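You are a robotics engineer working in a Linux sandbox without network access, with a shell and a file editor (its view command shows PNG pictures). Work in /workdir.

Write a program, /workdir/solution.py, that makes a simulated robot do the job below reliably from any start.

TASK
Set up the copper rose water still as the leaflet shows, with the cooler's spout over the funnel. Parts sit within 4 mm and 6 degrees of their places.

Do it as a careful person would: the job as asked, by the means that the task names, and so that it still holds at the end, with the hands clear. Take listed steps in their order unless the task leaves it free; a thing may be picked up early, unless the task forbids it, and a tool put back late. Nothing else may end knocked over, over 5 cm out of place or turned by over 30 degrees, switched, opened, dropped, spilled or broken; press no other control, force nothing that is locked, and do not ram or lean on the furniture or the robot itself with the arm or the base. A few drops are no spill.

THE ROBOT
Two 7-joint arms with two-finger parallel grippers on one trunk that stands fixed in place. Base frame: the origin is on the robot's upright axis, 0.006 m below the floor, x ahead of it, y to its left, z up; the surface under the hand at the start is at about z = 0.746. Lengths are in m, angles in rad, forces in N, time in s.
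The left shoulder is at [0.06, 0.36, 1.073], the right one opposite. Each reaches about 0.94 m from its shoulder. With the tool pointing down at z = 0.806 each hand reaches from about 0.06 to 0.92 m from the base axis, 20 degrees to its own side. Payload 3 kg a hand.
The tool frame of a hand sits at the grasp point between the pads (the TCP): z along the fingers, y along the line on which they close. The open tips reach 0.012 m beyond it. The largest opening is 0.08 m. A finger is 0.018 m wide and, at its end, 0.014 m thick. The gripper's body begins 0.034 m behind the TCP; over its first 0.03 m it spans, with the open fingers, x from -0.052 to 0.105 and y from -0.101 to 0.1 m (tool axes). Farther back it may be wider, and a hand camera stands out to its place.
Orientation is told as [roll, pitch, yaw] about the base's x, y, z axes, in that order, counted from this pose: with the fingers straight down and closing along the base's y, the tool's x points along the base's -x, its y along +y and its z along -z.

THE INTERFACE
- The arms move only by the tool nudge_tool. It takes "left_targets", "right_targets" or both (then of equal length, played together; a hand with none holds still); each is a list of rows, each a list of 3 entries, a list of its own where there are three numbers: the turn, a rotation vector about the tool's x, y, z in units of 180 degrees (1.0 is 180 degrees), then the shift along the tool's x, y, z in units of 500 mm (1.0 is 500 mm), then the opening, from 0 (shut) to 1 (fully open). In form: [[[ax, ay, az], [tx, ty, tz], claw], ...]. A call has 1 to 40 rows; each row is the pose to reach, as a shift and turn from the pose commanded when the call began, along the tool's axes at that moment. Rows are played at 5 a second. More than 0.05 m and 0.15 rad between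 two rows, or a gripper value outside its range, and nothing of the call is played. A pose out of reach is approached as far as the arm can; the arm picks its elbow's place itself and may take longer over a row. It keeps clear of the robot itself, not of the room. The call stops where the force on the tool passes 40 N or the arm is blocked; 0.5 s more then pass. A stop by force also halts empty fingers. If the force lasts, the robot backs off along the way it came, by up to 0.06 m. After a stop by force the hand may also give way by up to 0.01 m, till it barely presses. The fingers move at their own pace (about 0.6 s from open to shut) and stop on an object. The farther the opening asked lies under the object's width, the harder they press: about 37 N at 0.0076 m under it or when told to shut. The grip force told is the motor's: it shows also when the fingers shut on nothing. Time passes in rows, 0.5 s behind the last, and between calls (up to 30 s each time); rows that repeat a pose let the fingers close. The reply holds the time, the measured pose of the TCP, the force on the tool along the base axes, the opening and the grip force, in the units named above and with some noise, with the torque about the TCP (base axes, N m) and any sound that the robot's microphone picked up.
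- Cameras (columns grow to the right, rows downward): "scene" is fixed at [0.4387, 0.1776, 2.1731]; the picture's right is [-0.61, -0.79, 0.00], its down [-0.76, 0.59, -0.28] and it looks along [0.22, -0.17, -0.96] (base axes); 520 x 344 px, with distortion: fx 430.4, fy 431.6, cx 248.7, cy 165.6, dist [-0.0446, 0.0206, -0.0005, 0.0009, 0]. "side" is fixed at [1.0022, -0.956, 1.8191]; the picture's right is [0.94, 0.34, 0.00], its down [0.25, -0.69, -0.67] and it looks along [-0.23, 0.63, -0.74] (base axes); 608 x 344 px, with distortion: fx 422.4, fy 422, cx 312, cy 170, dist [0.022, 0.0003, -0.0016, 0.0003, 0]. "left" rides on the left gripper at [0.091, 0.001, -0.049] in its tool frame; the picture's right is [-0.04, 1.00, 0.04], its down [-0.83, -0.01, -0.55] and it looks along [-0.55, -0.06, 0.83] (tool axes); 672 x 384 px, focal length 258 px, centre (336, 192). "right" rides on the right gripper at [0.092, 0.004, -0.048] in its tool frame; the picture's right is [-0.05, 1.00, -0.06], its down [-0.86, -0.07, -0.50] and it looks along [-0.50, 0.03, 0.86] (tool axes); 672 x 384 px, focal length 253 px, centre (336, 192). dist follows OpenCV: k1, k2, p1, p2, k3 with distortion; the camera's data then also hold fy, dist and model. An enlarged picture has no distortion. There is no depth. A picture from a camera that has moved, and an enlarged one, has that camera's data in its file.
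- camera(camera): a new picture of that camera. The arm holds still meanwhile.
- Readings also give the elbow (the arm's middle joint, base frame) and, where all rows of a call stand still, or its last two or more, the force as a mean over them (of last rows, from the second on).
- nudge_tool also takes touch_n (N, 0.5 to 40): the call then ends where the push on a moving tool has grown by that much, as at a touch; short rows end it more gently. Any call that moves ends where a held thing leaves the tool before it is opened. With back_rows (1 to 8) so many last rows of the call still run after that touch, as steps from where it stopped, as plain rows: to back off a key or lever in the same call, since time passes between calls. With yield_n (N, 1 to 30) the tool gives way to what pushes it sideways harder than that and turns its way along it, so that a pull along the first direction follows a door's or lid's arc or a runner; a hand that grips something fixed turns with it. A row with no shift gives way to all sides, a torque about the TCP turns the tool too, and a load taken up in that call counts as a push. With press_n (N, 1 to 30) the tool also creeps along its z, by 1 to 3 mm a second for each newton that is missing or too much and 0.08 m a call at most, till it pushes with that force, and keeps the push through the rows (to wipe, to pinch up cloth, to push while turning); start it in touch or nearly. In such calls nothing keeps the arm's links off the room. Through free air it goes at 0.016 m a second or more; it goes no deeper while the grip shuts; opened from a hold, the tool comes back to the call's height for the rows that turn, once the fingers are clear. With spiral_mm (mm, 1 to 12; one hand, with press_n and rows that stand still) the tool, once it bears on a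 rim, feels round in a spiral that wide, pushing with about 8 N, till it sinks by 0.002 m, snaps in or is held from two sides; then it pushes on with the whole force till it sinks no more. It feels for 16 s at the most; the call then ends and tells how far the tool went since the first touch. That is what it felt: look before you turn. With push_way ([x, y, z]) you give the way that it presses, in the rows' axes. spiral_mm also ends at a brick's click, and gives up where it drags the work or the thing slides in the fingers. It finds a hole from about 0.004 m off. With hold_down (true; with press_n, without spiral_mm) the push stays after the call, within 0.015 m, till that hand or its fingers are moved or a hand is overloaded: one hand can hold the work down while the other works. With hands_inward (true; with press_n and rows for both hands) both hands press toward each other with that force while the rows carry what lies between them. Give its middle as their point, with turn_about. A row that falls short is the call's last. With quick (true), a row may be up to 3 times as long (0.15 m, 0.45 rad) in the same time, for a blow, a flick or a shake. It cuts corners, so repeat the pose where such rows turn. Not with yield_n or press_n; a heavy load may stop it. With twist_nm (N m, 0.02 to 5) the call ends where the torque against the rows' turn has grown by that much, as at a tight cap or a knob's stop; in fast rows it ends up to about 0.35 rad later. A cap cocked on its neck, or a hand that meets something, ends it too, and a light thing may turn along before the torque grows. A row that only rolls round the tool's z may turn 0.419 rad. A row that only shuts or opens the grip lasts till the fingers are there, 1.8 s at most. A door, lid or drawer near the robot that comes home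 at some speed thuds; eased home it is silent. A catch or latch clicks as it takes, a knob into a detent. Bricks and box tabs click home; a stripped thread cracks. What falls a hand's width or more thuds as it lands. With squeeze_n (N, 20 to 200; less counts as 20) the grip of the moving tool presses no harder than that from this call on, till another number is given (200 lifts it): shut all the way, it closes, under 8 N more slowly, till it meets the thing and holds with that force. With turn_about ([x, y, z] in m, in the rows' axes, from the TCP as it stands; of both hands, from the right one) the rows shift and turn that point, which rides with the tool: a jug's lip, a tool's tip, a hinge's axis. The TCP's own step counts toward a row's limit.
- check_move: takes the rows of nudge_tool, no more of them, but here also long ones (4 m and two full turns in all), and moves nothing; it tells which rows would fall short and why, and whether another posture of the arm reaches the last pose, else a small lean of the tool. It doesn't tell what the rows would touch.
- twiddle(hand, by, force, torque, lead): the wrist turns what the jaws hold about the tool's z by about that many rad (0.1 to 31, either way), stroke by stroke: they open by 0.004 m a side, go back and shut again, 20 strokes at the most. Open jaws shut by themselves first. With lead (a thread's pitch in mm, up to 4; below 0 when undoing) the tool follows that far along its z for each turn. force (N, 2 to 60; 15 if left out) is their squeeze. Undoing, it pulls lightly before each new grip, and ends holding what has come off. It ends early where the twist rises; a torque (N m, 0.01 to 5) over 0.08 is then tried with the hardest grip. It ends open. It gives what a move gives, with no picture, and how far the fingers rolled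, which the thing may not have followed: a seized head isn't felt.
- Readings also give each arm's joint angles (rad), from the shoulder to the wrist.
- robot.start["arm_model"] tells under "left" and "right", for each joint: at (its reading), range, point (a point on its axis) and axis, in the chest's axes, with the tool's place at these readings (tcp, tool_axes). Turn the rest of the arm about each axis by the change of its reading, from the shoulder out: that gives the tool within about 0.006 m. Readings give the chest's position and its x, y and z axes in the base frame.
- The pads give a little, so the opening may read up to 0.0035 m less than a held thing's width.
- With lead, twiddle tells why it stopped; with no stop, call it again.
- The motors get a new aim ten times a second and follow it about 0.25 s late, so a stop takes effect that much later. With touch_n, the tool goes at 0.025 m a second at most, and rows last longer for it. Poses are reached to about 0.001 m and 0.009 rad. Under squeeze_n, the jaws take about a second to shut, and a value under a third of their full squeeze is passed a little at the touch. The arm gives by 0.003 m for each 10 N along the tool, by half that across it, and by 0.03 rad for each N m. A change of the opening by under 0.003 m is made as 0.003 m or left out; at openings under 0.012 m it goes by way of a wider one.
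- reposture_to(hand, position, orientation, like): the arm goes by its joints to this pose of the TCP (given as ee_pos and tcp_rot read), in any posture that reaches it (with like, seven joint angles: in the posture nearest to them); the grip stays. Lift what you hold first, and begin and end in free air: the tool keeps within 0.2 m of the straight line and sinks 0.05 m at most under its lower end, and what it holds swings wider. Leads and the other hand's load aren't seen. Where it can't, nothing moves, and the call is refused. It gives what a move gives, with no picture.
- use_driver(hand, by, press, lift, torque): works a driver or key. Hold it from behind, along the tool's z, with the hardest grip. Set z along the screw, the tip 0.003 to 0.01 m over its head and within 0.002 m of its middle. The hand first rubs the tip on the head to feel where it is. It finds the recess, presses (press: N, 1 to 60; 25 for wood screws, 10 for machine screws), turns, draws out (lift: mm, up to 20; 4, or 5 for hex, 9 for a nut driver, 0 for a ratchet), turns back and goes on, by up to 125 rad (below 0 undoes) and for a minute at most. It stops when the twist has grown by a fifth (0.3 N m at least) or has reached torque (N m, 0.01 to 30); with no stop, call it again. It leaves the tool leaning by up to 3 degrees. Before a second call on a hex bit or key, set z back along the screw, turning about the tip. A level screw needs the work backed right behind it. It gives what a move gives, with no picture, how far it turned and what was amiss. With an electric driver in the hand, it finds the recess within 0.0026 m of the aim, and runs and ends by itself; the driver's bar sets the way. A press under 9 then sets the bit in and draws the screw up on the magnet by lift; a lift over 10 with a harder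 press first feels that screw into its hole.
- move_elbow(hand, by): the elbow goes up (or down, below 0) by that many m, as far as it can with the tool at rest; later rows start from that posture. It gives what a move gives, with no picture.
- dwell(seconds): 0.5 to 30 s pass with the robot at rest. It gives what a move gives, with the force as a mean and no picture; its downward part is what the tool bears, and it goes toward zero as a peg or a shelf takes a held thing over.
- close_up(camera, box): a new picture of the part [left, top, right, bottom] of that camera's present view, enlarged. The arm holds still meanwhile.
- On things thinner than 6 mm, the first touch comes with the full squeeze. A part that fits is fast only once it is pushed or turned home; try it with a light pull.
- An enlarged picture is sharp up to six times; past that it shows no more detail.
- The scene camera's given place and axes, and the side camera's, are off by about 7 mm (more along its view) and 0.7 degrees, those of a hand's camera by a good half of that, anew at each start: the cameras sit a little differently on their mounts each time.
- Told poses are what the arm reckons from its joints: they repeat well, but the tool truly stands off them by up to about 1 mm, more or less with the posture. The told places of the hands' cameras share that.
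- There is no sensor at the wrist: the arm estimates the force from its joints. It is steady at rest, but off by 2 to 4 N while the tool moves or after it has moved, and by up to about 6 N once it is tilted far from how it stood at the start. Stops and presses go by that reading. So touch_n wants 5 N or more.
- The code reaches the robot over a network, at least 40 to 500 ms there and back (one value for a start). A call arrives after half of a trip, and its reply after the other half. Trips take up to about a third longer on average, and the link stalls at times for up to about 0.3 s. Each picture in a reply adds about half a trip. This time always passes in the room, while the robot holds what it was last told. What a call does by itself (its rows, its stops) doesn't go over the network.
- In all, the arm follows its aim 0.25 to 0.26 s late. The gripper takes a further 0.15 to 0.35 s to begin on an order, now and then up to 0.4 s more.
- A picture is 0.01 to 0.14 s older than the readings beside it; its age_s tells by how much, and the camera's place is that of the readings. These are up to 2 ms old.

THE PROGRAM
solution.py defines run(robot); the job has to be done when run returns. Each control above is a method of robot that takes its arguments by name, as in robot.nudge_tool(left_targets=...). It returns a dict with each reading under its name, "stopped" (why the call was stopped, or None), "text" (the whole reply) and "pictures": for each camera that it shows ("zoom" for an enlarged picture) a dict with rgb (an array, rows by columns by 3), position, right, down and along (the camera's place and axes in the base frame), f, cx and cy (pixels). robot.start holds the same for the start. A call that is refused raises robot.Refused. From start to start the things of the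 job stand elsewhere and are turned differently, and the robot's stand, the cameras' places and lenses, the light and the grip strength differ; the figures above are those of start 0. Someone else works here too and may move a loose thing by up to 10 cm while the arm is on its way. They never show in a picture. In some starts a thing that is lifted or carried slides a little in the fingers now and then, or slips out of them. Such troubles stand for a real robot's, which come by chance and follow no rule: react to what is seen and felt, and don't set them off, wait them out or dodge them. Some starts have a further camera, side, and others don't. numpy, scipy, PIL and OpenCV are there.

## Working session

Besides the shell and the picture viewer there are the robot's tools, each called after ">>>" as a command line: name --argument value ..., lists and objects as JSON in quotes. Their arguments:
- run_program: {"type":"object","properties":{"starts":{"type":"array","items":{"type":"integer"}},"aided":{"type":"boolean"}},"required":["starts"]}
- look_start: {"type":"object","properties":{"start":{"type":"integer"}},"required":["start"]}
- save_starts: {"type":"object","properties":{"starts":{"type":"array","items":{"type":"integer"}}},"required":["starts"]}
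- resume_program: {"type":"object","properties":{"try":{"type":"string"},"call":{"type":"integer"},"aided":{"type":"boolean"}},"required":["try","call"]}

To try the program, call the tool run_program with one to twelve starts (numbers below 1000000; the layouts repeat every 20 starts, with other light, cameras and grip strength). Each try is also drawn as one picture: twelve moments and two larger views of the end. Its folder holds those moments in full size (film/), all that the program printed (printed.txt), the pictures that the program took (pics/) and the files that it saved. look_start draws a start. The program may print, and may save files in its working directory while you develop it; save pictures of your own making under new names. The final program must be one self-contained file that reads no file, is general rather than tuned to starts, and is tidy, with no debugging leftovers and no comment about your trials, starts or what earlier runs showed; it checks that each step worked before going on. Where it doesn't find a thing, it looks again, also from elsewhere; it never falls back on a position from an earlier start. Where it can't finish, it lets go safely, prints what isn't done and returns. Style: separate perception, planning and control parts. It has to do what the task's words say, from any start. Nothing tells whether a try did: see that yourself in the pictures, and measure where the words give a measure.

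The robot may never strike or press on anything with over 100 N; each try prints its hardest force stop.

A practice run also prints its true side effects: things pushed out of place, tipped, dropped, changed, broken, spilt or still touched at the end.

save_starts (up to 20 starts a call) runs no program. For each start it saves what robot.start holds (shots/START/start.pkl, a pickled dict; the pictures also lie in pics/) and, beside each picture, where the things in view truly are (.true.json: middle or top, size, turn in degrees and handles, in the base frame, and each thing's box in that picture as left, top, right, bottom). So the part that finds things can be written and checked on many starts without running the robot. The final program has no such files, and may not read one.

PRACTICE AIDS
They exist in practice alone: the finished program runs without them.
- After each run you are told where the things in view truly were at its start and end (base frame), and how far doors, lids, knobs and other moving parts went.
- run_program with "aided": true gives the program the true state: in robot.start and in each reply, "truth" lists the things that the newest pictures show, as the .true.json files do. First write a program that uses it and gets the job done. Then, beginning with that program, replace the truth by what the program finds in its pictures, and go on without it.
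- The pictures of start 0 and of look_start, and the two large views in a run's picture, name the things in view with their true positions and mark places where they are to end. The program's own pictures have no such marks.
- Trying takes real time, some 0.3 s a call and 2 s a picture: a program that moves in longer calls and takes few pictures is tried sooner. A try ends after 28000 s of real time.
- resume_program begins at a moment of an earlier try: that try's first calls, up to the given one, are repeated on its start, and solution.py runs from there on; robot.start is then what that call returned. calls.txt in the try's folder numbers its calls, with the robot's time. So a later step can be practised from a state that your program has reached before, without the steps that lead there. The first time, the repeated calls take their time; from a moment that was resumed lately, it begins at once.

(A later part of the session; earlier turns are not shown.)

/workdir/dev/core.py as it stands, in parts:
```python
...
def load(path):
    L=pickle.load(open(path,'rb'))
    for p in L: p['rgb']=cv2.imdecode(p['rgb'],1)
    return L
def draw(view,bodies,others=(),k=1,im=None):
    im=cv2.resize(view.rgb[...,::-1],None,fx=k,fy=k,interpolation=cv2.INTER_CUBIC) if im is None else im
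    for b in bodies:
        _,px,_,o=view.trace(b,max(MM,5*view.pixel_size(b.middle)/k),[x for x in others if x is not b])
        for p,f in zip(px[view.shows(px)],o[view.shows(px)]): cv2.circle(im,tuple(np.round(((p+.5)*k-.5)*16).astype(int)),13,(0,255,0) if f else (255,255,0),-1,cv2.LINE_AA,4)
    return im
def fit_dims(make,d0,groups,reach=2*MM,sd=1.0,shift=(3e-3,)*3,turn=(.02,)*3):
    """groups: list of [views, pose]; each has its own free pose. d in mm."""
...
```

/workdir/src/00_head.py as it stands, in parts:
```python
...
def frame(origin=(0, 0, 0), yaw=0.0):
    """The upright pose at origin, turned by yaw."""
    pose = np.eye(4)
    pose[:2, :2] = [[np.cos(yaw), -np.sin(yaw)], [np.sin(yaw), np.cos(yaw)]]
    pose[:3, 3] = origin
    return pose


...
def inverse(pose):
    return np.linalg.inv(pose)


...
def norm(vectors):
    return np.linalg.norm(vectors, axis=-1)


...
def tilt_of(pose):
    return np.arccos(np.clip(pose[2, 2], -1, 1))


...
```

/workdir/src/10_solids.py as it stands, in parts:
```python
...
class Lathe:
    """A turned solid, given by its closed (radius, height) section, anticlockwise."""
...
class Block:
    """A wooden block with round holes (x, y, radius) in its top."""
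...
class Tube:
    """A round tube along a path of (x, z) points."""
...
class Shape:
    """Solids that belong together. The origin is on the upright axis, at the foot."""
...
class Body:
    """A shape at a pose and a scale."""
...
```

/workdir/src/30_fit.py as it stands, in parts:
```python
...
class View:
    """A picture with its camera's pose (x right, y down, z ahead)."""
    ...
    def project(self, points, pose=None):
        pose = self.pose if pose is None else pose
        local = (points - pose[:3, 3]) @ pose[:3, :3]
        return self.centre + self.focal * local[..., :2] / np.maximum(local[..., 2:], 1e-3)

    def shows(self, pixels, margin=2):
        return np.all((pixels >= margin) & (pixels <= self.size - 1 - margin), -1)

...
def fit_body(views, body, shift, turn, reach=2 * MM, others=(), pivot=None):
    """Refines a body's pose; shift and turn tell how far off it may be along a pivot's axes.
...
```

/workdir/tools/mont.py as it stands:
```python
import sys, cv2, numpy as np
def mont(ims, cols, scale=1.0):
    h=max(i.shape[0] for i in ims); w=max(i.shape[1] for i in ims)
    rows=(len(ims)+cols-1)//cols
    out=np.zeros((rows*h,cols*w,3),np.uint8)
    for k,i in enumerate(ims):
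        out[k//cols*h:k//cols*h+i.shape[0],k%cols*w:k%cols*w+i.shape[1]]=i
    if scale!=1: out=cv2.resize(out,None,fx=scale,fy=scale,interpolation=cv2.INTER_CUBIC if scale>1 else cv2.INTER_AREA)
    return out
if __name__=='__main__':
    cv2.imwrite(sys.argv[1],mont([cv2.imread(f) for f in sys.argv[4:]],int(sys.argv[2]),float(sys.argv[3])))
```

>>> run_program --starts '[0,1,2,3,4,5,6,7,8,9]' --aided true

```text
start 0: the program ran to its end; ended at 72 s after 88 calls; force stops 0; side effects: none; picture: runs/007_start0/film.png
truly, at the start (base frame, m): spirit burner middle [0.76, 0.174, 0.765], turned -102.0 degrees; tripod leg middle [0.642, -0.464, 0.795], turned 47.0 degrees; tripod leg middle [0.637, -0.421, 0.795], turned 1.0 degrees; tripod leg middle [0.632, -0.378, 0.795], turned 81.0 degrees; tripod ring middle [0.849, 0.186, 0.751], turned -103.0 degrees; copper boiler middle [0.648, 0.309, 0.781], turned -113.0 degrees; sieve plate middle [0.615, 0.015, 0.781], turned -78.0 degrees; copper column middle [0.735, -0.446, 0.776], turned -85.0 degrees; petal sieve middle [0.722, -0.515, 0.772], turned -88.0 degrees; copper dome middle [0.861, 0.352, 0.777], turned -122.0 degrees; wooden pillar middle [0.883, -0.361, 0.812], turned 39.0 degrees; blue phial middle [0.63, -0.048, 0.776], turned -104.0 degrees; small funnel middle [0.881, -0.428, 0.774], turned -59.0 degrees; copper cooler middle [0.726, -0.342, 0.782], turned -85.0 degrees; cooling coil middle [0.745, 0.322, 0.787], turned -112.0 degrees; swan neck pipe middle [0.68, 0.136, 0.798], turned 83.0 degrees
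truly, at the end (base frame, m): spirit burner middle [0.76, 0.174, 0.765], turned -102.0 degrees; tripod leg middle [0.642, -0.464, 0.795], turned 47.0 degrees; tripod leg middle [0.637, -0.421, 0.795], turned 1.0 degrees; tripod leg middle [0.632, -0.378, 0.795], turned 81.0 degrees; tripod ring middle [0.849, 0.186, 0.751], turned -103.0 degrees; copper boiler middle [0.648, 0.309, 0.781], turned -113.0 degrees; sieve plate middle [0.615, 0.015, 0.781], turned -78.0 degrees; copper column middle [0.735, -0.446, 0.776], turned -85.0 degrees; petal sieve middle [0.722, -0.515, 0.772], turned -88.0 degrees; copper dome middle [0.861, 0.352, 0.777], turned -122.0 degrees; wooden pillar middle [0.883, -0.361, 0.812], turned 39.0 degrees; blue phial middle [0.63, -0.048, 0.776], turned -104.0 degrees; small funnel middle [0.881, -0.428, 0.774], turned -59.0 degrees; copper cooler middle [0.726, -0.342, 0.782], turned -85.0 degrees; cooling coil middle [0.745, 0.322, 0.787], turned -112.0 degrees; swan neck pipe middle [0.68, 0.136, 0.798], turned 83.0 degrees

start 1: the program ran to its end; ended at 85 s after 88 calls; force stops 0; side effects: none; picture: runs/007_start1/film.png
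truly, at the start (base frame, m): spirit burner middle [0.721, -0.474, 0.764], turned -131.0 degrees; tripod leg middle [0.622, -0.368, 0.795], turned -29.0 degrees; tripod leg middle [0.612, -0.412, 0.795], turned 137.0 degrees; tripod leg middle [0.601, -0.455, 0.795], turned 157.0 degrees; tripod ring middle [0.865, 0.096, 0.749], turned -99.0 degrees; copper boiler middle [0.896, 0.288, 0.78], turned -75.0 degrees; sieve plate middle [0.655, -0.036, 0.78], turned -88.0 degrees; copper column middle [0.643, 0.28, 0.775], turned -103.0 degrees; petal sieve middle [0.589, -0.191, 0.771], turned -96.0 degrees; copper dome middle [0.725, 0.118, 0.776], turned -97.0 degrees; wooden pillar middle [0.88, -0.419, 0.813], turned -118.0 degrees; blue phial middle [0.738, 0.227, 0.775], turned -125.0 degrees; small funnel middle [0.855, -0.484, 0.773], turned 42.0 degrees; copper cooler middle [0.694, -0.382, 0.781], turned -99.0 degrees; cooling coil middle [0.752, -0.557, 0.786], turned -89.0 degrees; swan neck pipe middle [0.626, 0.116, 0.798], turned -85.0 degrees
truly, at the end (base frame, m): spirit burner middle [0.721, -0.474, 0.764], turned -131.0 degrees; tripod leg middle [0.622, -0.368, 0.795], turned -29.0 degrees; tripod leg middle [0.612, -0.412, 0.795], turned 137.0 degrees; tripod leg middle [0.601, -0.455, 0.795], turned 157.0 degrees; tripod ring middle [0.865, 0.096, 0.749], turned -99.0 degrees; copper boiler middle [0.896, 0.288, 0.78], turned -75.0 degrees; sieve plate middle [0.655, -0.036, 0.78], turned -88.0 degrees; copper column middle [0.643, 0.28, 0.775], turned -103.0 degrees; petal sieve middle [0.589, -0.191, 0.771], turned -96.0 degrees; copper dome middle [0.725, 0.118, 0.776], turned -97.0 degrees; wooden pillar middle [0.88, -0.419, 0.813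], turned -118.0 degrees; blue phial middle [0.738, 0.227, 0.775], turned -125.0 degrees; small funnel middle [0.855, -0.484, 0.773], turned 42.0 degrees; copper cooler middle [0.694, -0.382, 0.781], turned -99.0 degrees; cooling coil middle [0.752, -0.557, 0.786], turned -89.0 degrees; swan neck pipe middle [0.626, 0.116, 0.798], turned -85.0 degrees

start 2: the program ran to its end; ended at 72 s after 88 calls; force stops 0; side effects: none; picture: runs/007_start2/film.png
truly, at the start (base frame, m): spirit burner middle [0.729, 0.13, 0.764], turned -95.0 degrees; tripod leg middle [0.612, 0.187, 0.794], turned 4.0 degrees; tripod leg middle [0.607, 0.144, 0.794], turned -45.0 degrees; tripod leg middle [0.602, 0.101, 0.794], turned 49.0 degrees; tripod ring middle [0.866, 0.139, 0.749], turned -107.0 degrees; copper boiler middle [0.859, 0.288, 0.779], turned -77.0 degrees; sieve plate middle [0.662, 0.302, 0.779], turned -81.0 degrees; copper column middle [0.755, 0.311, 0.774], turned -90.0 degrees; petal sieve middle [0.61, -0.109, 0.77], turned -130.0 degrees; copper dome middle [0.685, -0.459, 0.775], turned -90.0 degrees; wooden pillar middle [0.638, -0.226, 0.811], turned -88.0 degrees; blue phial middle [0.736, -0.515, 0.774], turned -95.0 degrees; small funnel middle [0.606, -0.285, 0.772], turned -33.0 degrees; copper cooler middle [0.74, -0.364, 0.781], turned -78.0 degrees; cooling coil middle [0.661, 0.023, 0.785], turned -85.0 degrees; swan neck pipe middle [0.817, -0.42, 0.797], turned -86.0 degrees
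truly, at the end (base frame, m): spirit burner middle [0.729, 0.13, 0.764], turned -95.0 degrees; tripod leg middle [0.612, 0.187, 0.794], turned 4.0 degrees; tripod leg middle [0.607, 0.144, 0.794], turned -45.0 degrees; tripod leg middle [0.602, 0.101, 0.794], turned 49.0 degrees; tripod ring middle [0.866, 0.139, 0.749], turned -107.0 degrees; copper boiler middle [0.859, 0.288, 0.779], turned -77.0 degrees; sieve plate middle [0.662, 0.302, 0.779], turned -81.0 degrees; copper column middle [0.755, 0.311, 0.774], turned -90.0 degrees; petal sieve middle [0.61, -0.109, 0.77], turned -130.0 degrees; copper dome middle [0.685, -0.459, 0.775], turned -90.0 degrees; wooden pillar middle [0.638, -0.226, 0.811], turned -88.0 degrees; blue phial middle [0.736, -0.515, 0.774], turned -95.0 degrees; small funnel middle [0.606, -0.285, 0.772], turned -33.0 degrees; copper cooler middle [0.74, -0.364, 0.781], turned -78.0 degrees; cooling coil middle [0.661, 0.023, 0.785], turned -85.0 degrees; swan neck pipe middle [0.817, -0.42, 0.797], turned -86.0 degrees

start 3: the program ran to its end; ended at 70 s after 88 calls; force stops 0; side effects: none; picture: runs/007_start3/film.png
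truly, at the start (base frame, m): spirit burner middle [0.723, 0.107, 0.753], turned -82.0 degrees; tripod leg middle [0.611, 0.189, 0.782], turned 72.0 degrees; tripod leg middle [0.623, 0.149, 0.782], turned -57.0 degrees; tripod leg middle [0.635, 0.109, 0.782], turned 65.0 degrees; tripod ring middle [0.896, 0.161, 0.739], turned -96.0 degrees; copper boiler middle [0.927, 0.264, 0.768], turned -131.0 degrees; sieve plate middle [0.648, 0.051, 0.768], turned -65.0 degrees; copper column middle [0.64, -0.203, 0.763], turned -130.0 degrees; petal sieve middle [0.736, 0.206, 0.759], turned -91.0 degrees; copper dome middle [0.615, 0.334, 0.764], turned -96.0 degrees; wooden pillar middle [0.839, -0.288, 0.798], turned -16.0 degrees; blue phial middle [0.781, -0.535, 0.763], turned -124.0 degrees; small funnel middle [0.82, -0.35, 0.761], turned -179.0 degrees; copper cooler middle [0.712, -0.337, 0.769], turned -97.0 degrees; cooling coil middle [0.696, -0.45, 0.774], turned -126.0 degrees; swan neck pipe middle [0.601, -0.379, 0.785], turned -92.0 degrees
truly, at the end (base frame, m): spirit burner middle [0.723, 0.107, 0.753], turned -82.0 degrees; tripod leg middle [0.611, 0.189, 0.782], turned 72.0 degrees; tripod leg middle [0.623, 0.149, 0.782], turned -57.0 degrees; tripod leg middle [0.635, 0.109, 0.782], turned 65.0 degrees; tripod ring middle [0.896, 0.161, 0.739], turned -96.0 degrees; copper boiler middle [0.927, 0.264, 0.768], turned -131.0 degrees; sieve plate middle [0.648, 0.051, 0.768], turned -65.0 degrees; copper column middle [0.64, -0.203, 0.763], turned -130.0 degrees; petal sieve middle [0.736, 0.206, 0.759], turned -91.0 degrees; copper dome middle [0.615, 0.334, 0.764], turned -96.0 degrees; wooden pillar middle [0.839, -0.288, 0.798], turned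 -16.0 degrees; blue phial middle [0.781, -0.535, 0.763], turned -124.0 degrees; small funnel middle [0.82, -0.35, 0.761], turned -179.0 degrees; copper cooler middle [0.712, -0.337, 0.769], turned -97.0 degrees; cooling coil middle [0.696, -0.45, 0.774], turned -126.0 degrees; swan neck pipe middle [0.601, -0.379, 0.785], turned -92.0 degrees

start 4: the program ran to its end; ended at 64 s after 88 calls; force stops 0; side effects: none; picture: runs/007_start4/film.png
truly, at the start (base frame, m): spirit burner middle [0.712, 0.118, 0.758], turned -83.0 degrees; tripod leg middle [0.6, -0.315, 0.789], turned -77.0 degrees; tripod leg middle [0.588, -0.357, 0.789], turned -143.0 degrees; tripod leg middle [0.575, -0.399, 0.789], turned 126.0 degrees; tripod ring middle [0.846, 0.1, 0.744], turned -115.0 degrees; copper boiler middle [0.725, -0.325, 0.774], turned -87.0 degrees; sieve plate middle [0.64, 0.304, 0.774], turned -114.0 degrees; copper column middle [0.691, -0.567, 0.769], turned -136.0 degrees; petal sieve middle [0.664, 0.01, 0.765], turned -92.0 degrees; copper dome middle [0.734, 0.274, 0.77], turned -90.0 degrees; wooden pillar middle [0.865, -0.392, 0.806], turned 128.0 degrees; blue phial middle [0.655, -0.056, 0.769], turned -69.0 degrees; small funnel middle [0.846, -0.457, 0.767], turned 63.0 degrees; copper cooler middle [0.869, 0.295, 0.775], turned -83.0 degrees; cooling coil middle [0.744, -0.445, 0.78], turned -71.0 degrees; swan neck pipe middle [0.634, 0.146, 0.792], turned -112.0 degrees
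truly, at the end (base frame, m): spirit burner middle [0.712, 0.118, 0.758], turned -83.0 degrees; tripod leg middle [0.6, -0.315, 0.789], turned -77.0 degrees; tripod leg middle [0.588, -0.357, 0.789], turned -143.0 degrees; tripod leg middle [0.575, -0.399, 0.789], turned 126.0 degrees; tripod ring middle [0.846, 0.1, 0.744], turned -115.0 degrees; copper boiler middle [0.725, -0.325, 0.774], turned -87.0 degrees; sieve plate middle [0.64, 0.304, 0.774], turned -114.0 degrees; copper column middle [0.691, -0.567, 0.769], turned -136.0 degrees; petal sieve middle [0.664, 0.01, 0.765], turned -92.0 degrees; copper dome middle [0.734, 0.274, 0.77], turned -90.0 degrees; wooden pillar middle [0.865, -0.392, 0.806], turned 128.0 degrees; blue phial middle [0.655, -0.056, 0.769], turned -69.0 degrees; small funnel middle [0.846, -0.457, 0.767], turned 63.0 degrees; copper cooler middle [0.869, 0.295, 0.775], turned -83.0 degrees; cooling coil middle [0.744, -0.445, 0.78], turned -71.0 degrees; swan neck pipe middle [0.634, 0.146, 0.792], turned -112.0 degrees

start 5: the program ran to its end; ended at 65 s after 88 calls; force stops 0; side effects: none; picture: runs/007_start5/film.png
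truly, at the start (base frame, m): spirit burner middle [0.696, 0.177, 0.75], turned -80.0 degrees; tripod leg middle [0.623, 0.232, 0.779], turned 10.0 degrees; tripod leg middle [0.616, 0.19, 0.779], turned 150.0 degrees; tripod leg middle [0.608, 0.148, 0.779], turned -75.0 degrees; tripod ring middle [0.823, 0.184, 0.735], turned -103.0 degrees; copper boiler middle [0.847, 0.336, 0.765], turned -133.0 degrees; sieve plate middle [0.68, 0.081, 0.765], turned -69.0 degrees; copper column middle [0.611, 0.33, 0.76], turned -102.0 degrees; petal sieve middle [0.67, -0.054, 0.756], turned -83.0 degrees; copper dome middle [0.714, 0.288, 0.761], turned -103.0 degrees; wooden pillar middle [0.843, -0.31, 0.796], turned -38.0 degrees; blue phial middle [0.775, -0.502, 0.76], turned -52.0 degrees; small funnel middle [0.884, -0.362, 0.758], turned 123.0 degrees; copper cooler middle [0.723, -0.278, 0.766], turned -105.0 degrees; cooling coil middle [0.757, -0.39, 0.771], turned -120.0 degrees; swan neck pipe middle [0.62, -0.236, 0.782], turned -80.0 degrees
truly, at the end (base frame, m): spirit burner middle [0.696, 0.177, 0.75], turned -80.0 degrees; tripod leg middle [0.623, 0.232, 0.779], turned 10.0 degrees; tripod leg middle [0.616, 0.19, 0.779], turned 150.0 degrees; tripod leg middle [0.608, 0.148, 0.779], turned -75.0 degrees; tripod ring middle [0.823, 0.184, 0.735], turned -103.0 degrees; copper boiler middle [0.847, 0.336, 0.765], turned -133.0 degrees; sieve plate middle [0.68, 0.081, 0.765], turned -69.0 degrees; copper column middle [0.611, 0.33, 0.76], turned -102.0 degrees; petal sieve middle [0.67, -0.054, 0.756], turned -83.0 degrees; copper dome middle [0.714, 0.288, 0.761], turned -103.0 degrees; wooden pillar middle [0.843, -0.31, 0.796], turned -38.0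 degrees; blue phial middle [0.775, -0.502, 0.76], turned -52.0 degrees; small funnel middle [0.884, -0.362, 0.758], turned 123.0 degrees; copper cooler middle [0.723, -0.278, 0.766], turned -105.0 degrees; cooling coil middle [0.757, -0.39, 0.771], turned -120.0 degrees; swan neck pipe middle [0.62, -0.236, 0.782], turned -80.0 degrees

start 6: the program ran to its end; ended at 83 s after 88 calls; force stops 0; side effects: none; picture: runs/007_start6/film.png
truly, at the start (base frame, m): spirit burner middle [0.72, -0.545, 0.754], turned -88.0 degrees; tripod leg middle [0.606, 0.234, 0.785], turned 102.0 degrees; tripod leg middle [0.605, 0.19, 0.785], turned 145.0 degrees; tripod leg middle [0.604, 0.146, 0.785], turned -73.0 degrees; tripod ring middle [0.85, 0.199, 0.74], turned -72.0 degrees; copper boiler middle [0.862, 0.323, 0.77], turned -101.0 degrees; sieve plate middle [0.639, 0.316, 0.77], turned -72.0 degrees; copper column middle [0.658, -0.184, 0.765], turned -101.0 degrees; petal sieve middle [0.731, 0.357, 0.761], turned -85.0 degrees; copper dome middle [0.769, -0.408, 0.766], turned -74.0 degrees; wooden pillar middle [0.596, -0.377, 0.802], turned 45.0 degrees; blue phial middle [0.683, 0.172, 0.765], turned -57.0 degrees; small funnel middle [0.595, -0.309, 0.763], turned -20.0 degrees; copper cooler middle [0.79, -0.307, 0.772], turned -95.0 degrees; cooling coil middle [0.612, 0.085, 0.776], turned -77.0 degrees; swan neck pipe middle [0.912, -0.373, 0.788], turned 54.0 degrees
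truly, at the end (base frame, m): spirit burner middle [0.72, -0.545, 0.754], turned -88.0 degrees; tripod leg middle [0.606, 0.234, 0.785], turned 102.0 degrees; tripod leg middle [0.605, 0.19, 0.785], turned 145.0 degrees; tripod leg middle [0.604, 0.146, 0.785], turned -73.0 degrees; tripod ring middle [0.85, 0.199, 0.74], turned -72.0 degrees; copper boiler middle [0.862, 0.323, 0.77], turned -101.0 degrees; sieve plate middle [0.639, 0.316, 0.77], turned -72.0 degrees; copper column middle [0.658, -0.184, 0.765], turned -101.0 degrees; petal sieve middle [0.731, 0.357, 0.761], turned -85.0 degrees; copper dome middle [0.769, -0.408, 0.766], turned -74.0 degrees; wooden pillar middle [0.596, -0.377, 0.802], turned 45.0 degrees; blue phial middle [0.683, 0.172, 0.765], turned -57.0 degrees; small funnel middle [0.595, -0.309, 0.763], turned -20.0 degrees; copper cooler middle [0.79, -0.307, 0.772], turned -95.0 degrees; cooling coil middle [0.612, 0.085, 0.776], turned -77.0 degrees; swan neck pipe middle [0.912, -0.373, 0.788], turned 54.0 degrees

start 7: the program ran to its end; ended at 76 s after 88 calls; force stops 0; side effects: none; picture: runs/007_start7/film.png
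truly, at the start (base frame, m): spirit burner middle [0.722, -0.421, 0.761], turned -58.0 degrees; tripod leg middle [0.588, 0.33, 0.791], turned -178.0 degrees; tripod leg middle [0.616, 0.295, 0.791], turned 5.0 degrees; tripod leg middle [0.643, 0.26, 0.791], turned 125.0 degrees; tripod ring middle [0.86, 0.301, 0.746], turned -86.0 degrees; copper boiler middle [0.868, 0.48, 0.777], turned -100.0 degrees; sieve plate middle [0.612, 0.152, 0.777], turned -74.0 degrees; copper column middle [0.741, 0.328, 0.772], turned -130.0 degrees; petal sieve middle [0.826, -0.27, 0.768], turned -111.0 degrees; copper dome middle [0.574, 0.442, 0.773], turned -80.0 degrees; wooden pillar middle [0.7, -0.218, 0.809], turned 141.0 degrees; blue phial middle [0.757, 0.431, 0.772], turned -75.0 degrees; small funnel middle [0.678, -0.283, 0.77], turned 112.0 degrees; copper cooler middle [0.829, -0.16, 0.778], turned -65.0 degrees; cooling coil middle [0.646, 0.012, 0.783], turned -103.0 degrees; swan neck pipe middle [0.951, -0.214, 0.794], turned -81.0 degrees
truly, at the end (base frame, m): spirit burner middle [0.722, -0.421, 0.761], turned -58.0 degrees; tripod leg middle [0.588, 0.33, 0.791], turned -178.0 degrees; tripod leg middle [0.616, 0.295, 0.791], turned 5.0 degrees; tripod leg middle [0.643, 0.26, 0.791], turned 125.0 degrees; tripod ring middle [0.86, 0.301, 0.746], turned -86.0 degrees; copper boiler middle [0.868, 0.48, 0.777], turned -100.0 degrees; sieve plate middle [0.612, 0.152, 0.777], turned -74.0 degrees; copper column middle [0.741, 0.328, 0.772], turned -130.0 degrees; petal sieve middle [0.826, -0.27, 0.768], turned -111.0 degrees; copper dome middle [0.574, 0.442, 0.773], turned -80.0 degrees; wooden pillar middle [0.7, -0.218, 0.809], turned 141.0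 degrees; blue phial middle [0.757, 0.431, 0.772], turned -75.0 degrees; small funnel middle [0.678, -0.283, 0.77], turned 112.0 degrees; copper cooler middle [0.829, -0.16, 0.778], turned -65.0 degrees; cooling coil middle [0.646, 0.012, 0.783], turned -103.0 degrees; swan neck pipe middle [0.951, -0.214, 0.794], turned -81.0 degrees

start 8: the program ran to its end; ended at 56 s after 88 calls; force stops 0; side effects: none; picture: runs/007_start8/film.png
truly, at the start (base frame, m): spirit burner middle [0.732, 0.128, 0.763], turned -85.0 degrees; tripod leg middle [0.642, 0.175, 0.791], turned -16.0 degrees; tripod leg middle [0.642, 0.133, 0.791], turned -48.0 degrees; tripod leg middle [0.642, 0.091, 0.791], turned 96.0 degrees; tripod ring middle [0.846, 0.153, 0.749], turned -59.0 degrees; copper boiler middle [0.874, 0.308, 0.777], turned -100.0 degrees; sieve plate middle [0.591, -0.018, 0.777], turned -85.0 degrees; copper column middle [0.778, 0.325, 0.773], turned -85.0 degrees; petal sieve middle [0.742, -0.42, 0.769], turned -92.0 degrees; copper dome middle [0.604, -0.126, 0.774], turned -89.0 degrees; wooden pillar middle [0.588, -0.322, 0.808], turned 25.0 degrees; blue phial middle [0.692, -0.545, 0.773], turned -57.0 degrees; small funnel middle [0.602, -0.385, 0.771], turned 11.0 degrees; copper cooler middle [0.632, -0.224, 0.779], turned -86.0 degrees; cooling coil middle [0.654, 0.254, 0.783], turned -84.0 degrees; swan neck pipe middle [0.82, -0.429, 0.794], turned -92.0 degrees
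truly, at the end (base frame, m): spirit burner middle [0.732, 0.128, 0.763], turned -85.0 degrees; tripod leg middle [0.642, 0.175, 0.791], turned -16.0 degrees; tripod leg middle [0.642, 0.133, 0.791], turned -48.0 degrees; tripod leg middle [0.642, 0.091, 0.791], turned 96.0 degrees; tripod ring middle [0.846, 0.153, 0.749], turned -59.0 degrees; copper boiler middle [0.874, 0.308, 0.777], turned -100.0 degrees; sieve plate middle [0.591, -0.018, 0.777], turned -85.0 degrees; copper column middle [0.778, 0.325, 0.773], turned -85.0 degrees; petal sieve middle [0.742, -0.42, 0.769], turned -92.0 degrees; copper dome middle [0.604, -0.126, 0.774], turned -89.0 degrees; wooden pillar middle [0.588, -0.322, 0.808], turned 25.0 degrees; blue phial middle [0.692, -0.545, 0.773], turned -57.0 degrees; small funnel middle [0.602, -0.385, 0.771], turned 11.0 degrees; copper cooler middle [0.632, -0.224, 0.779], turned -86.0 degrees; cooling coil middle [0.654, 0.254, 0.783], turned -84.0 degrees; swan neck pipe middle [0.82, -0.429, 0.794], turned -92.0 degrees

start 9: the program ran to its end; ended at 61 s after 88 calls; force stops 0; side effects: none; picture: runs/007_start9/film.png
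truly, at the start (base frame, m): spirit burner middle [0.721, 0.112, 0.763], turned -60.0 degrees; tripod leg middle [0.813, -0.432, 0.793], turned -171.0 degrees; tripod leg middle [0.812, -0.475, 0.793], turned 113.0 degrees; tripod leg middle [0.81, -0.519, 0.793], turned 49.0 degrees; tripod ring middle [0.835, 0.099, 0.748], turned -94.0 degrees; copper boiler middle [0.904, 0.279, 0.778], turned -103.0 degrees; sieve plate middle [0.712, 0.316, 0.778], turned -99.0 degrees; copper column middle [0.752, 0.219, 0.774], turned -88.0 degrees; petal sieve middle [0.638, -0.146, 0.77], turned -67.0 degrees; copper dome middle [0.718, -0.553, 0.774], turned -98.0 degrees; wooden pillar middle [0.625, 0.187, 0.81], turned -10.0 degrees; blue phial middle [0.667, -0.462, 0.774], turned -115.0 degrees; small funnel middle [0.623, 0.119, 0.772], turned 102.0 degrees; copper cooler middle [0.68, -0.363, 0.78], turned -100.0 degrees; cooling coil middle [0.609, -0.034, 0.785], turned -115.0 degrees; swan neck pipe middle [0.586, -0.339, 0.796], turned -117.0 degrees
truly, at the end (base frame, m): spirit burner middle [0.721, 0.112, 0.763], turned -60.0 degrees; tripod leg middle [0.813, -0.432, 0.793], turned -171.0 degrees; tripod leg middle [0.812, -0.475, 0.793], turned 113.0 degrees; tripod leg middle [0.81, -0.519, 0.793], turned 49.0 degrees; tripod ring middle [0.835, 0.099, 0.748], turned -94.0 degrees; copper boiler middle [0.904, 0.279, 0.778], turned -103.0 degrees; sieve plate middle [0.712, 0.316, 0.778], turned -99.0 degrees; copper column middle [0.752, 0.219, 0.774], turned -88.0 degrees; petal sieve middle [0.638, -0.146, 0.77], turned -67.0 degrees; copper dome middle [0.718, -0.553, 0.774], turned -98.0 degrees; wooden pillar middle [0.625, 0.187, 0.81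], turned -10.0 degrees; blue phial middle [0.667, -0.462, 0.774], turned -115.0 degrees; small funnel middle [0.623, 0.119, 0.772], turned 102.0 degrees; copper cooler middle [0.68, -0.363, 0.78], turned -100.0 degrees; cooling coil middle [0.609, -0.034, 0.785], turned -115.0 degrees; swan neck pipe middle [0.586, -0.339, 0.796], turned -117.0 degrees
```

```bash
cd /workdir; cat > src/20_kit.py <<'E'
# ======================================================================================
# Models: the kit. All of it shares one scale, which is measured on the board.
# ======================================================================================

LEG_PLACES = [(52 * np.cos(a * DEG), 52 * np.sin(a * DEG)) for a in (90, 210, 330)]
PILLAR_X, PHIAL_X, SOCKET_X = 125, 188, 40

BOARD = Shape(
    Block((-75, -70, -22), (220, 70, 0), [(*p, 6) for p in LEG_PLACES] + [(PILLAR_X, 0, 10.1)]),
    Lathe([(24.8, 0), (28.7, 0), (28.7, 7), (26.2, 7), (24.8, 5.6)]),
    Lathe([(17.8, 0), (21.7, 0), (21.7, 7), (19.2, 7), (17.8, 5.6)], (PHIAL_X, 0)))
BURNER = Shape(Lathe([(0, 0), (22, 0), (24, 2), (24, 20), (20, 24), (8, 24), (8, 32), (7, 33),
                      (3, 33), (3, 39.5), (0, 39.5)]))
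LEG = Shape(Lathe([(0, 0), (4.7, 0), (5.9, 1.2), (5.9, 82), (4, 82), (4, 90), (2, 94), (0, 94)]))
RING = Shape(Lathe([(35.7, 0), (45.5, 0), (45.5, 9.6), (36.8, 9.6), (35.7, 8.5)]),
             *(Lathe([(4.7, 0), (10, 0), (10, 9.6), (5.9, 9.6), (4.7, 8.4)], place)
               for place in LEG_PLACES))
BOILER = Shape(Lathe([(0, 0), (31, 0), (35, 4), (35, 12), (42, 12), (44.7, 17.3), (44.7, 40),
                      (29.2, 59), (29.2, 71.8), (27, 71.8), (25.5, 70.3), (25.5, 59), (40, 40),
                      (40, 14), (0, 14)]))
PLATE = Shape(Lathe([(0, 0), (21.8, 0), (23.8, 2), (23.8, 10), (2.9, 10), (2.9, 56), (6.4, 56),
                     (6.4, 70), (4.4, 72), (0, 72)]))
COLUMN = Shape(Lathe([(19.6, 0), (23.3, 0), (24.8, 1.5), (24.8, 12), (29.3, 12), (29.3, 62),
                      (26.6, 62), (25.3, 60.7), (25.3, 21.2), (19.6, 21.2)]))
PETALS = Shape(Lathe([(0, 0), (22.2, 0), (24.2, 2), (24.2, 25), (22.7, 25), (22.7, 21.4),
                      (3, 21.4), (3, 38), (6.5, 38), (6.5, 52), (4.5, 54), (0, 54)]))
DOME = Shape(Lathe([(20.7, 0), (23.3, 0), (24.8, 1.5), (24.8, 12), (28.8, 12), (32.4, 25),
                    (30.2, 31.7), (10, 50), (10, 64), (7.4, 64), (5.4, 62), (5.4, 50), (0, 50),
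                    (0, 42), (20.7, 31)]))
PILLAR = Shape(Lathe([(0, 0), (8, 0), (10, 2), (10, 16), (19.9, 16), (19.9, 111), (18.9, 112),
                      (5, 112), (5, 120.5), (3.5, 122), (0, 122)]))
PHIAL = Shape(Lathe([(0, 0), (14.8, 0), (16.8, 2), (16.8, 43), (10, 52.5), (10, 62), (6.1, 62),
                     (6.1, 42), (0, 42)]))
FUNNEL = Shape(Lathe([(0, 0), (3.5, 0), (5, 1.5), (5, 13), (9, 13), (9, 16), (18.8, 28),
                      (18.8, 36), (15.7, 36), (5.4, 17), (0, 17)]))
COOLER = Shape(Lathe([(0, 0), (29.7, 0), (30.7, 1), (30.7, 75), (27.7, 75), (27.7, 12), (0, 12)]),
               Tube([(29, 18), (60, 15), (63, 11.5), (63, 5)], 3))
COIL = Shape(Lathe([(0, 0), (24.2, 0), (25.4, 3), (25.4, 47), (22.8, 49.1), (20.2, 47), (20.2, 2),
                    (7, 2), (7, 71), (10, 71), (10, 85), (7.4, 85), (5.4, 83), (5.4, 71), (0, 71)]))
THERMOMETER = Shape(Lathe([(0, 0), (1.4, 0), (2.4, 1), (2.4, 19), (13.8, 19), (14.7, 19.9),
                           (14.7, 29.2), (13.8, 30.1), (0, 30.1)]))
E
cat > dev/dims2.py <<'E'
from core import *
M={h:np.load(f'dev/M{h}.npy') for h in('left','right')}
L5=load('runs/005_start0/log.pkl'); L7=load('runs/007_start0/log.pkl'); s=.959
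def tiles(b): 
    V=[View(p,M[p['cam']]) for p in L7 if p['tag']=='tile']
    return [v for v in V if v.shows(v.project(b.corners)).all() and norm(v.eye-b.middle)<.5]
ims=[]
def go(name,e,d,pose,extra=(),reach=4*MM,sd=4,show=(0,1,2),pre=False):
    make=lambda v: eval(e,{**globals(),**dict(zip(d,v))}); v=list(d.values())
    b=Body(make(v),pose,s); V=[View(p,M[p['cam']]) for p in L5 if p['tag']=='on '+name]+tiles(b)
    if pre: b,q=fit_body(V,b,[.002]*3,[.01,.01,.03],4*MM); print((b.origin-pose[:3,3])*1e3,tilt_of(b.pose)/DEG)
    G=[(V,b.pose,s)]+list(extra)
    v,_,B,Q=fit_dims(make,v,G,reach=reach,sd=sd,shift=[.0006,.0006,.0003],turn=[.002,.002,.03])
    G=[([x],B[0].pose,s) for x in V]+[(g[0],c.pose,s) for g,c in zip(G[1:],B[1:])]
    v,e_,B,Q=fit_dims(make,v,G,reach=1.5*MM,sd=2,shift=[.0004]*3,turn=[.003]*3)
    print(name,' '.join(f"{k}={x:.1f}"+('?' if t>.4 else '') for k,x,t in zip(d,v,e_)),Q.mean())
    for k in show:
        w=G[k][0][0]; px=w.project(B[k].corners); c=(px.min(0)+px.max(0))/2; z=max(1,min(3,int(440/np.ptp(px,axis=0).max())))
        ims.append(cv2.getRectSubPix(draw(w,[B[k]],k=z),(460,340),tuple(c*z))[::-1,::-1])
    return make(v)
pe="Shape(Lathe([(0,s0),(r,s0),(r,H),(i1,H),(i0,H-(i1-i0)),(i0,H-19),(0,H-19)],(sx,0)),Tube([(0,z0),(0,z1),(a1,b1),(a2,b2),(a3,b3),(a4,b4),(X,z2),(X,1)],t))"
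pd=dict(s0=75,r=7,H=100,i1=4.1,i0=2.9,sx=35,z0=41,z1=74.4,a1=3.5,b1=80.6,a2=11,b2=82.5,a3=117.5,b3=47.5,a4=123.5,b4=42,X=125,z2=35,t=4.7)
pose=frame([.680,.1368,.750],83*DEG)@frame([-.06,0,0])
p=[p for p in L5 if p['tag']=='side2 swan neck pipe'][0]; o=[p for p in L5 if p['tag']=='own swan neck pipe'][0]
def tool(p): X=frame(p['arms']['left'][0]); X[:3,:3]=p['arms']['left'][1]; return X
w=pose.copy(); w[2,3]=tool(o)[2,3]-.085; v=View(p,M['right']); c=Body(eval(pe,{**globals(),**pd}),tool(p)@inverse(tool(o))@w,s); pv=v.pose.copy(); pv[:3,3]=c.middle
c,q=fit_body([v],c,[.003,.003,.0003],[.005,.005,.03],5*MM,pivot=pv)
go('swan neck pipe',pe,pd,pose,[([v],c.pose,s)],reach=3*MM,sd=2,show=(0,2,-1),pre=True)
go('swan neck pipe',"Shape(Block((x0,-w,-4),(x1,w,h),[(125,0,6)]),Block((-b,-c,h),(b,c,h2),[(0,0,6)]))",dict(x0=-18,x1=145,w=25,h=12,b=18,c=17,h2=52),pose)
go('x',"Shape(Block((-l,-w,0),(l,w,h)))",dict(l=65,w=20,h=22),frame([.637,-.4205,.7462],np.arctan2(.086,-.010)))
go('x',"Shape(Block((-l,-w,0),(l2,w,h)))",dict(l=95,l2=95,w=23,h=24),frame([.8805,-.4275,.7462],np.arctan2(-.067,-.0025)))
go('copper cooler',"Shape(Lathe([(0,0),(r-1,0),(r,1),(r,H),(i1,H),(i0,H-(i1-i0)),(i0,h0),(0,h0)]),Tube([(29,z0),(x1-3,z1),(x1,z1-3.5),(x1,z2)],t))",dict(r=30.8,H=75,i1=28,i0=26.5,h0=12,z0=18,x1=63,z1=15,z2=5,t=3),frame([.726,-.3415,.7462],-85*DEG)@frame([-.017,0,0]),reach=3*MM,sd=2,pre=True)
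cv2.imwrite('pics/m.png',mont(ims,6,.7))
E
time python dev/dims2.py
```

```text
[0.61 0.84 0.93] 1.6220249745351514
swan neck pipe s0=74.9? r=6.4 H=100.4 i1=3.7 i0=3.4 sx=33.3 z0=41.0? z1=75.0? a1=4.8? b1=80.8? a2=11.4? b2=81.8 a3=116.4? b3=48.3 a4=122.9 b4=41.6? X=124.0 z2=36.0? t=4.8 0.7166068999424233
swan neck pipe x0=-14.3 x1=147.6 w=27.0 h=13.8 b=16.9 c=16.8 h2=54.0 0.4731876052003232
x l=66.0 w=21.8 h=17.4? 0.5014998584793854
x l=95.0? l2=95.0? w=23.0? h=24.0? nan/workdir/dev/dims2.py:16: RuntimeWarning: Mean of empty slice.
  print(name,' '.join(f"{k}={x:.1f}"+('?' if t>.4 else '') for k,x,t in zip(d,v,e_)),Q.mean())
numpy/_core/_methods.py:144: RuntimeWarning: invalid value encountered in scalar divide
  ret = ret.dtype.type(ret / rcount)
Traceback (most recent call last):
  File "/workdir/dev/dims2.py", line 31, in <module>
    go('x',"Shape(Block((-l,-w,0),(l2,w,h)))",dict(l=95,l2=95,w=23,h=24),frame([.8805,-.4275,.7462],np.arctan2(-.067,-.0025)))
    ~~^^^^^^^^^^^^^^^^^^^^^^^^^^^^^^^^^^^^^^^^^^^^^^^^^^^^^^^^^^^^^^^^^^^^^^^^^^^^^^^^^^^^^^^^^^^^^^^^^^^^^^^^^^^^^^^^^^^^^^^^
  File "/workdir/dev/dims2.py", line 18, in go
    w=G[k][0][0]; px=w.project(B[k].corners); c=(px.min(0)+px.max(0))/2; z=max(1,min(3,int(440/np.ptp(px,axis=0).max())))
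      ~^^^
IndexError: list index out of range

real	0m8.695s
user	0m8.780s
sys	0m0.108s
```

View /workdir/pics/m.png

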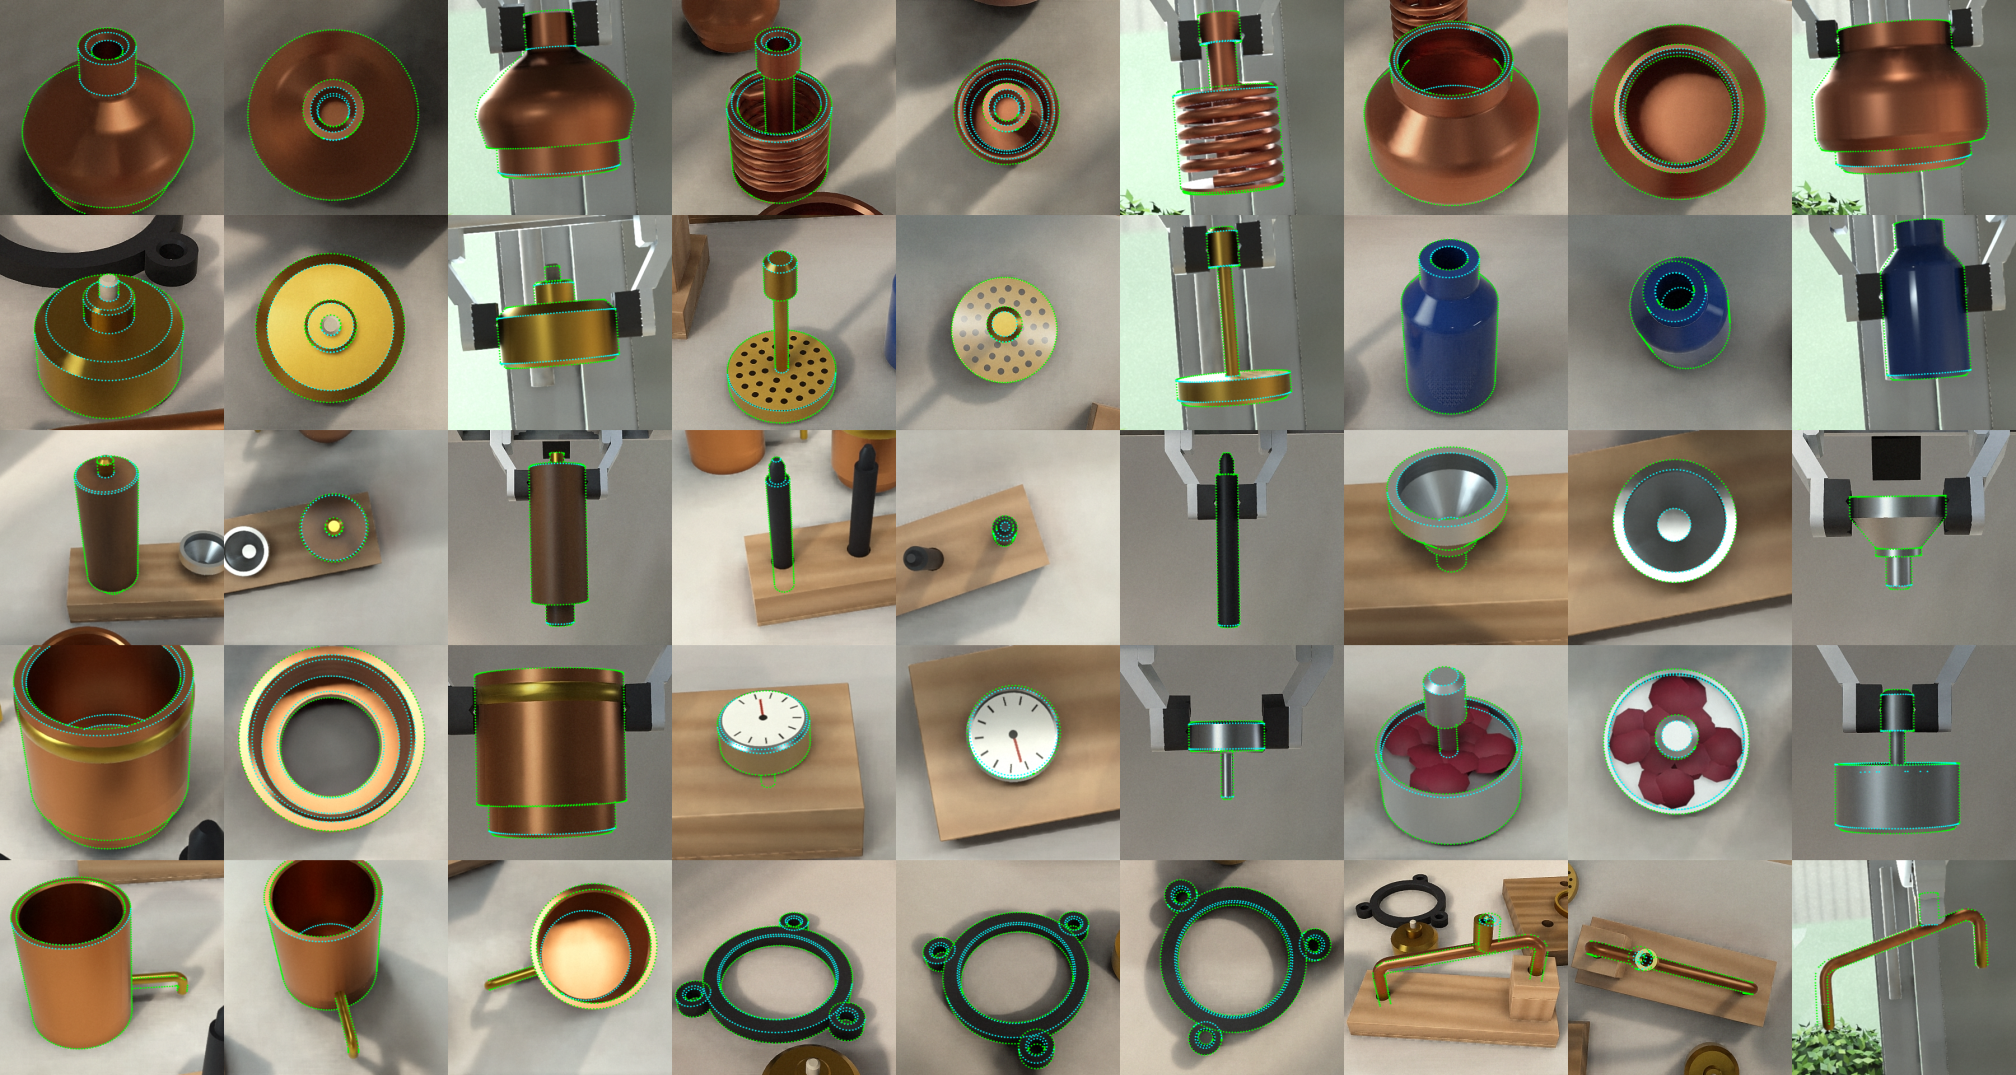

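```bash
cd /workdir; python - <<'E'
import sys; sys.path.insert(0,'dev')
from core import *
L=load('runs/007_start0/log.pkl')
for p in L[:8]: print(p['tag'],p['rgb'].shape,p['f'],p['cx'],p['cy'],p['age_s'],p['position']*1e3)
E
sed -i 's/v.shows(v.project(b.corners)).all()/v.shows(v.project(b.corners)).mean()>.6/' dev/dims2.py; python dev/dims2.py 2>&1 | tail
```

```text
leaflet (347, 520, 3) 1120.5 404.2 355.5 0.07 [ 438.7  177.6 2173.1]
scene (347, 520, 3) 422.3 248.9 166.7 0.07 [ 438.7  177.6 2173.1]
full (384, 672, 3) 257.7 336.0 192.0 0.047 [ 510.1  270.1 1077.5]
tile (384, 672, 3) 515.4 672.0 384.0 0.048 [ 510.   270.1 1077.5]
tile (384, 672, 3) 515.4 672.0 84.0 0.051 [ 510.   270.1 1077.6]
tile (384, 672, 3) 515.4 0.0 384.0 0.032 [ 510.1  270.1 1077.6]
tile (384, 672, 3) 515.4 0.0 84.0 0.035 [ 510.1  270.1 1077.6]
cal (384, 672, 3) 564.0 726.7 101.2 0.026 [ 510.1  270.1 1077.5]
x l=66.0 w=21.8 h=17.3 0.44080709069661267
x l=95.0? l2=95.0? w=23.0? h=24.0? nan
Traceback (most recent call last):
  File "/workdir/dev/dims2.py", line 31, in <module>
    go('x',"Shape(Block((-l,-w,0),(l2,w,h)))",dict(l=95,l2=95,w=23,h=24),frame([.8805,-.4275,.7462],np.arctan2(-.067,-.0025)))
    ~~^^^^^^^^^^^^^^^^^^^^^^^^^^^^^^^^^^^^^^^^^^^^^^^^^^^^^^^^^^^^^^^^^^^^^^^^^^^^^^^^^^^^^^^^^^^^^^^^^^^^^^^^^^^^^^^^^^^^^^^^
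  File "/workdir/dev/dims2.py", line 18, in go
    w=G[k][0][0]; px=w.project(B[k].corners); c=(px.min(0)+px.max(0))/2; z=max(1,min(3,int(440/np.ptp(px,axis=0).max())))
      ~^^^
IndexError: list index out of range
```

```bash
cd /workdir; python - <<'E'
import sys; sys.path.insert(0,'dev')
from core import *
L=load('runs/007_start0/log.pkl')
M={h:np.load(f'dev/M{h}.npy') for h in('left','right')}
B=[Body(Shape(Block((-95,-23,0),(95,23,24))),frame([.8805,-.4275,.7462],np.arctan2(-.067,-.0025)),.959),Body(Shape(Block((-65,-20,0),(65,20,22))),frame([.637,-.4205,.7462],np.arctan2(.086,-.010)),.959)]
cv2.imwrite('pics/m.png',mont([draw(View(p,M[p['cam']]),B) for p in L if p['tag']=='full'][6:],3,.9))
E
```

```text
(no output)
```

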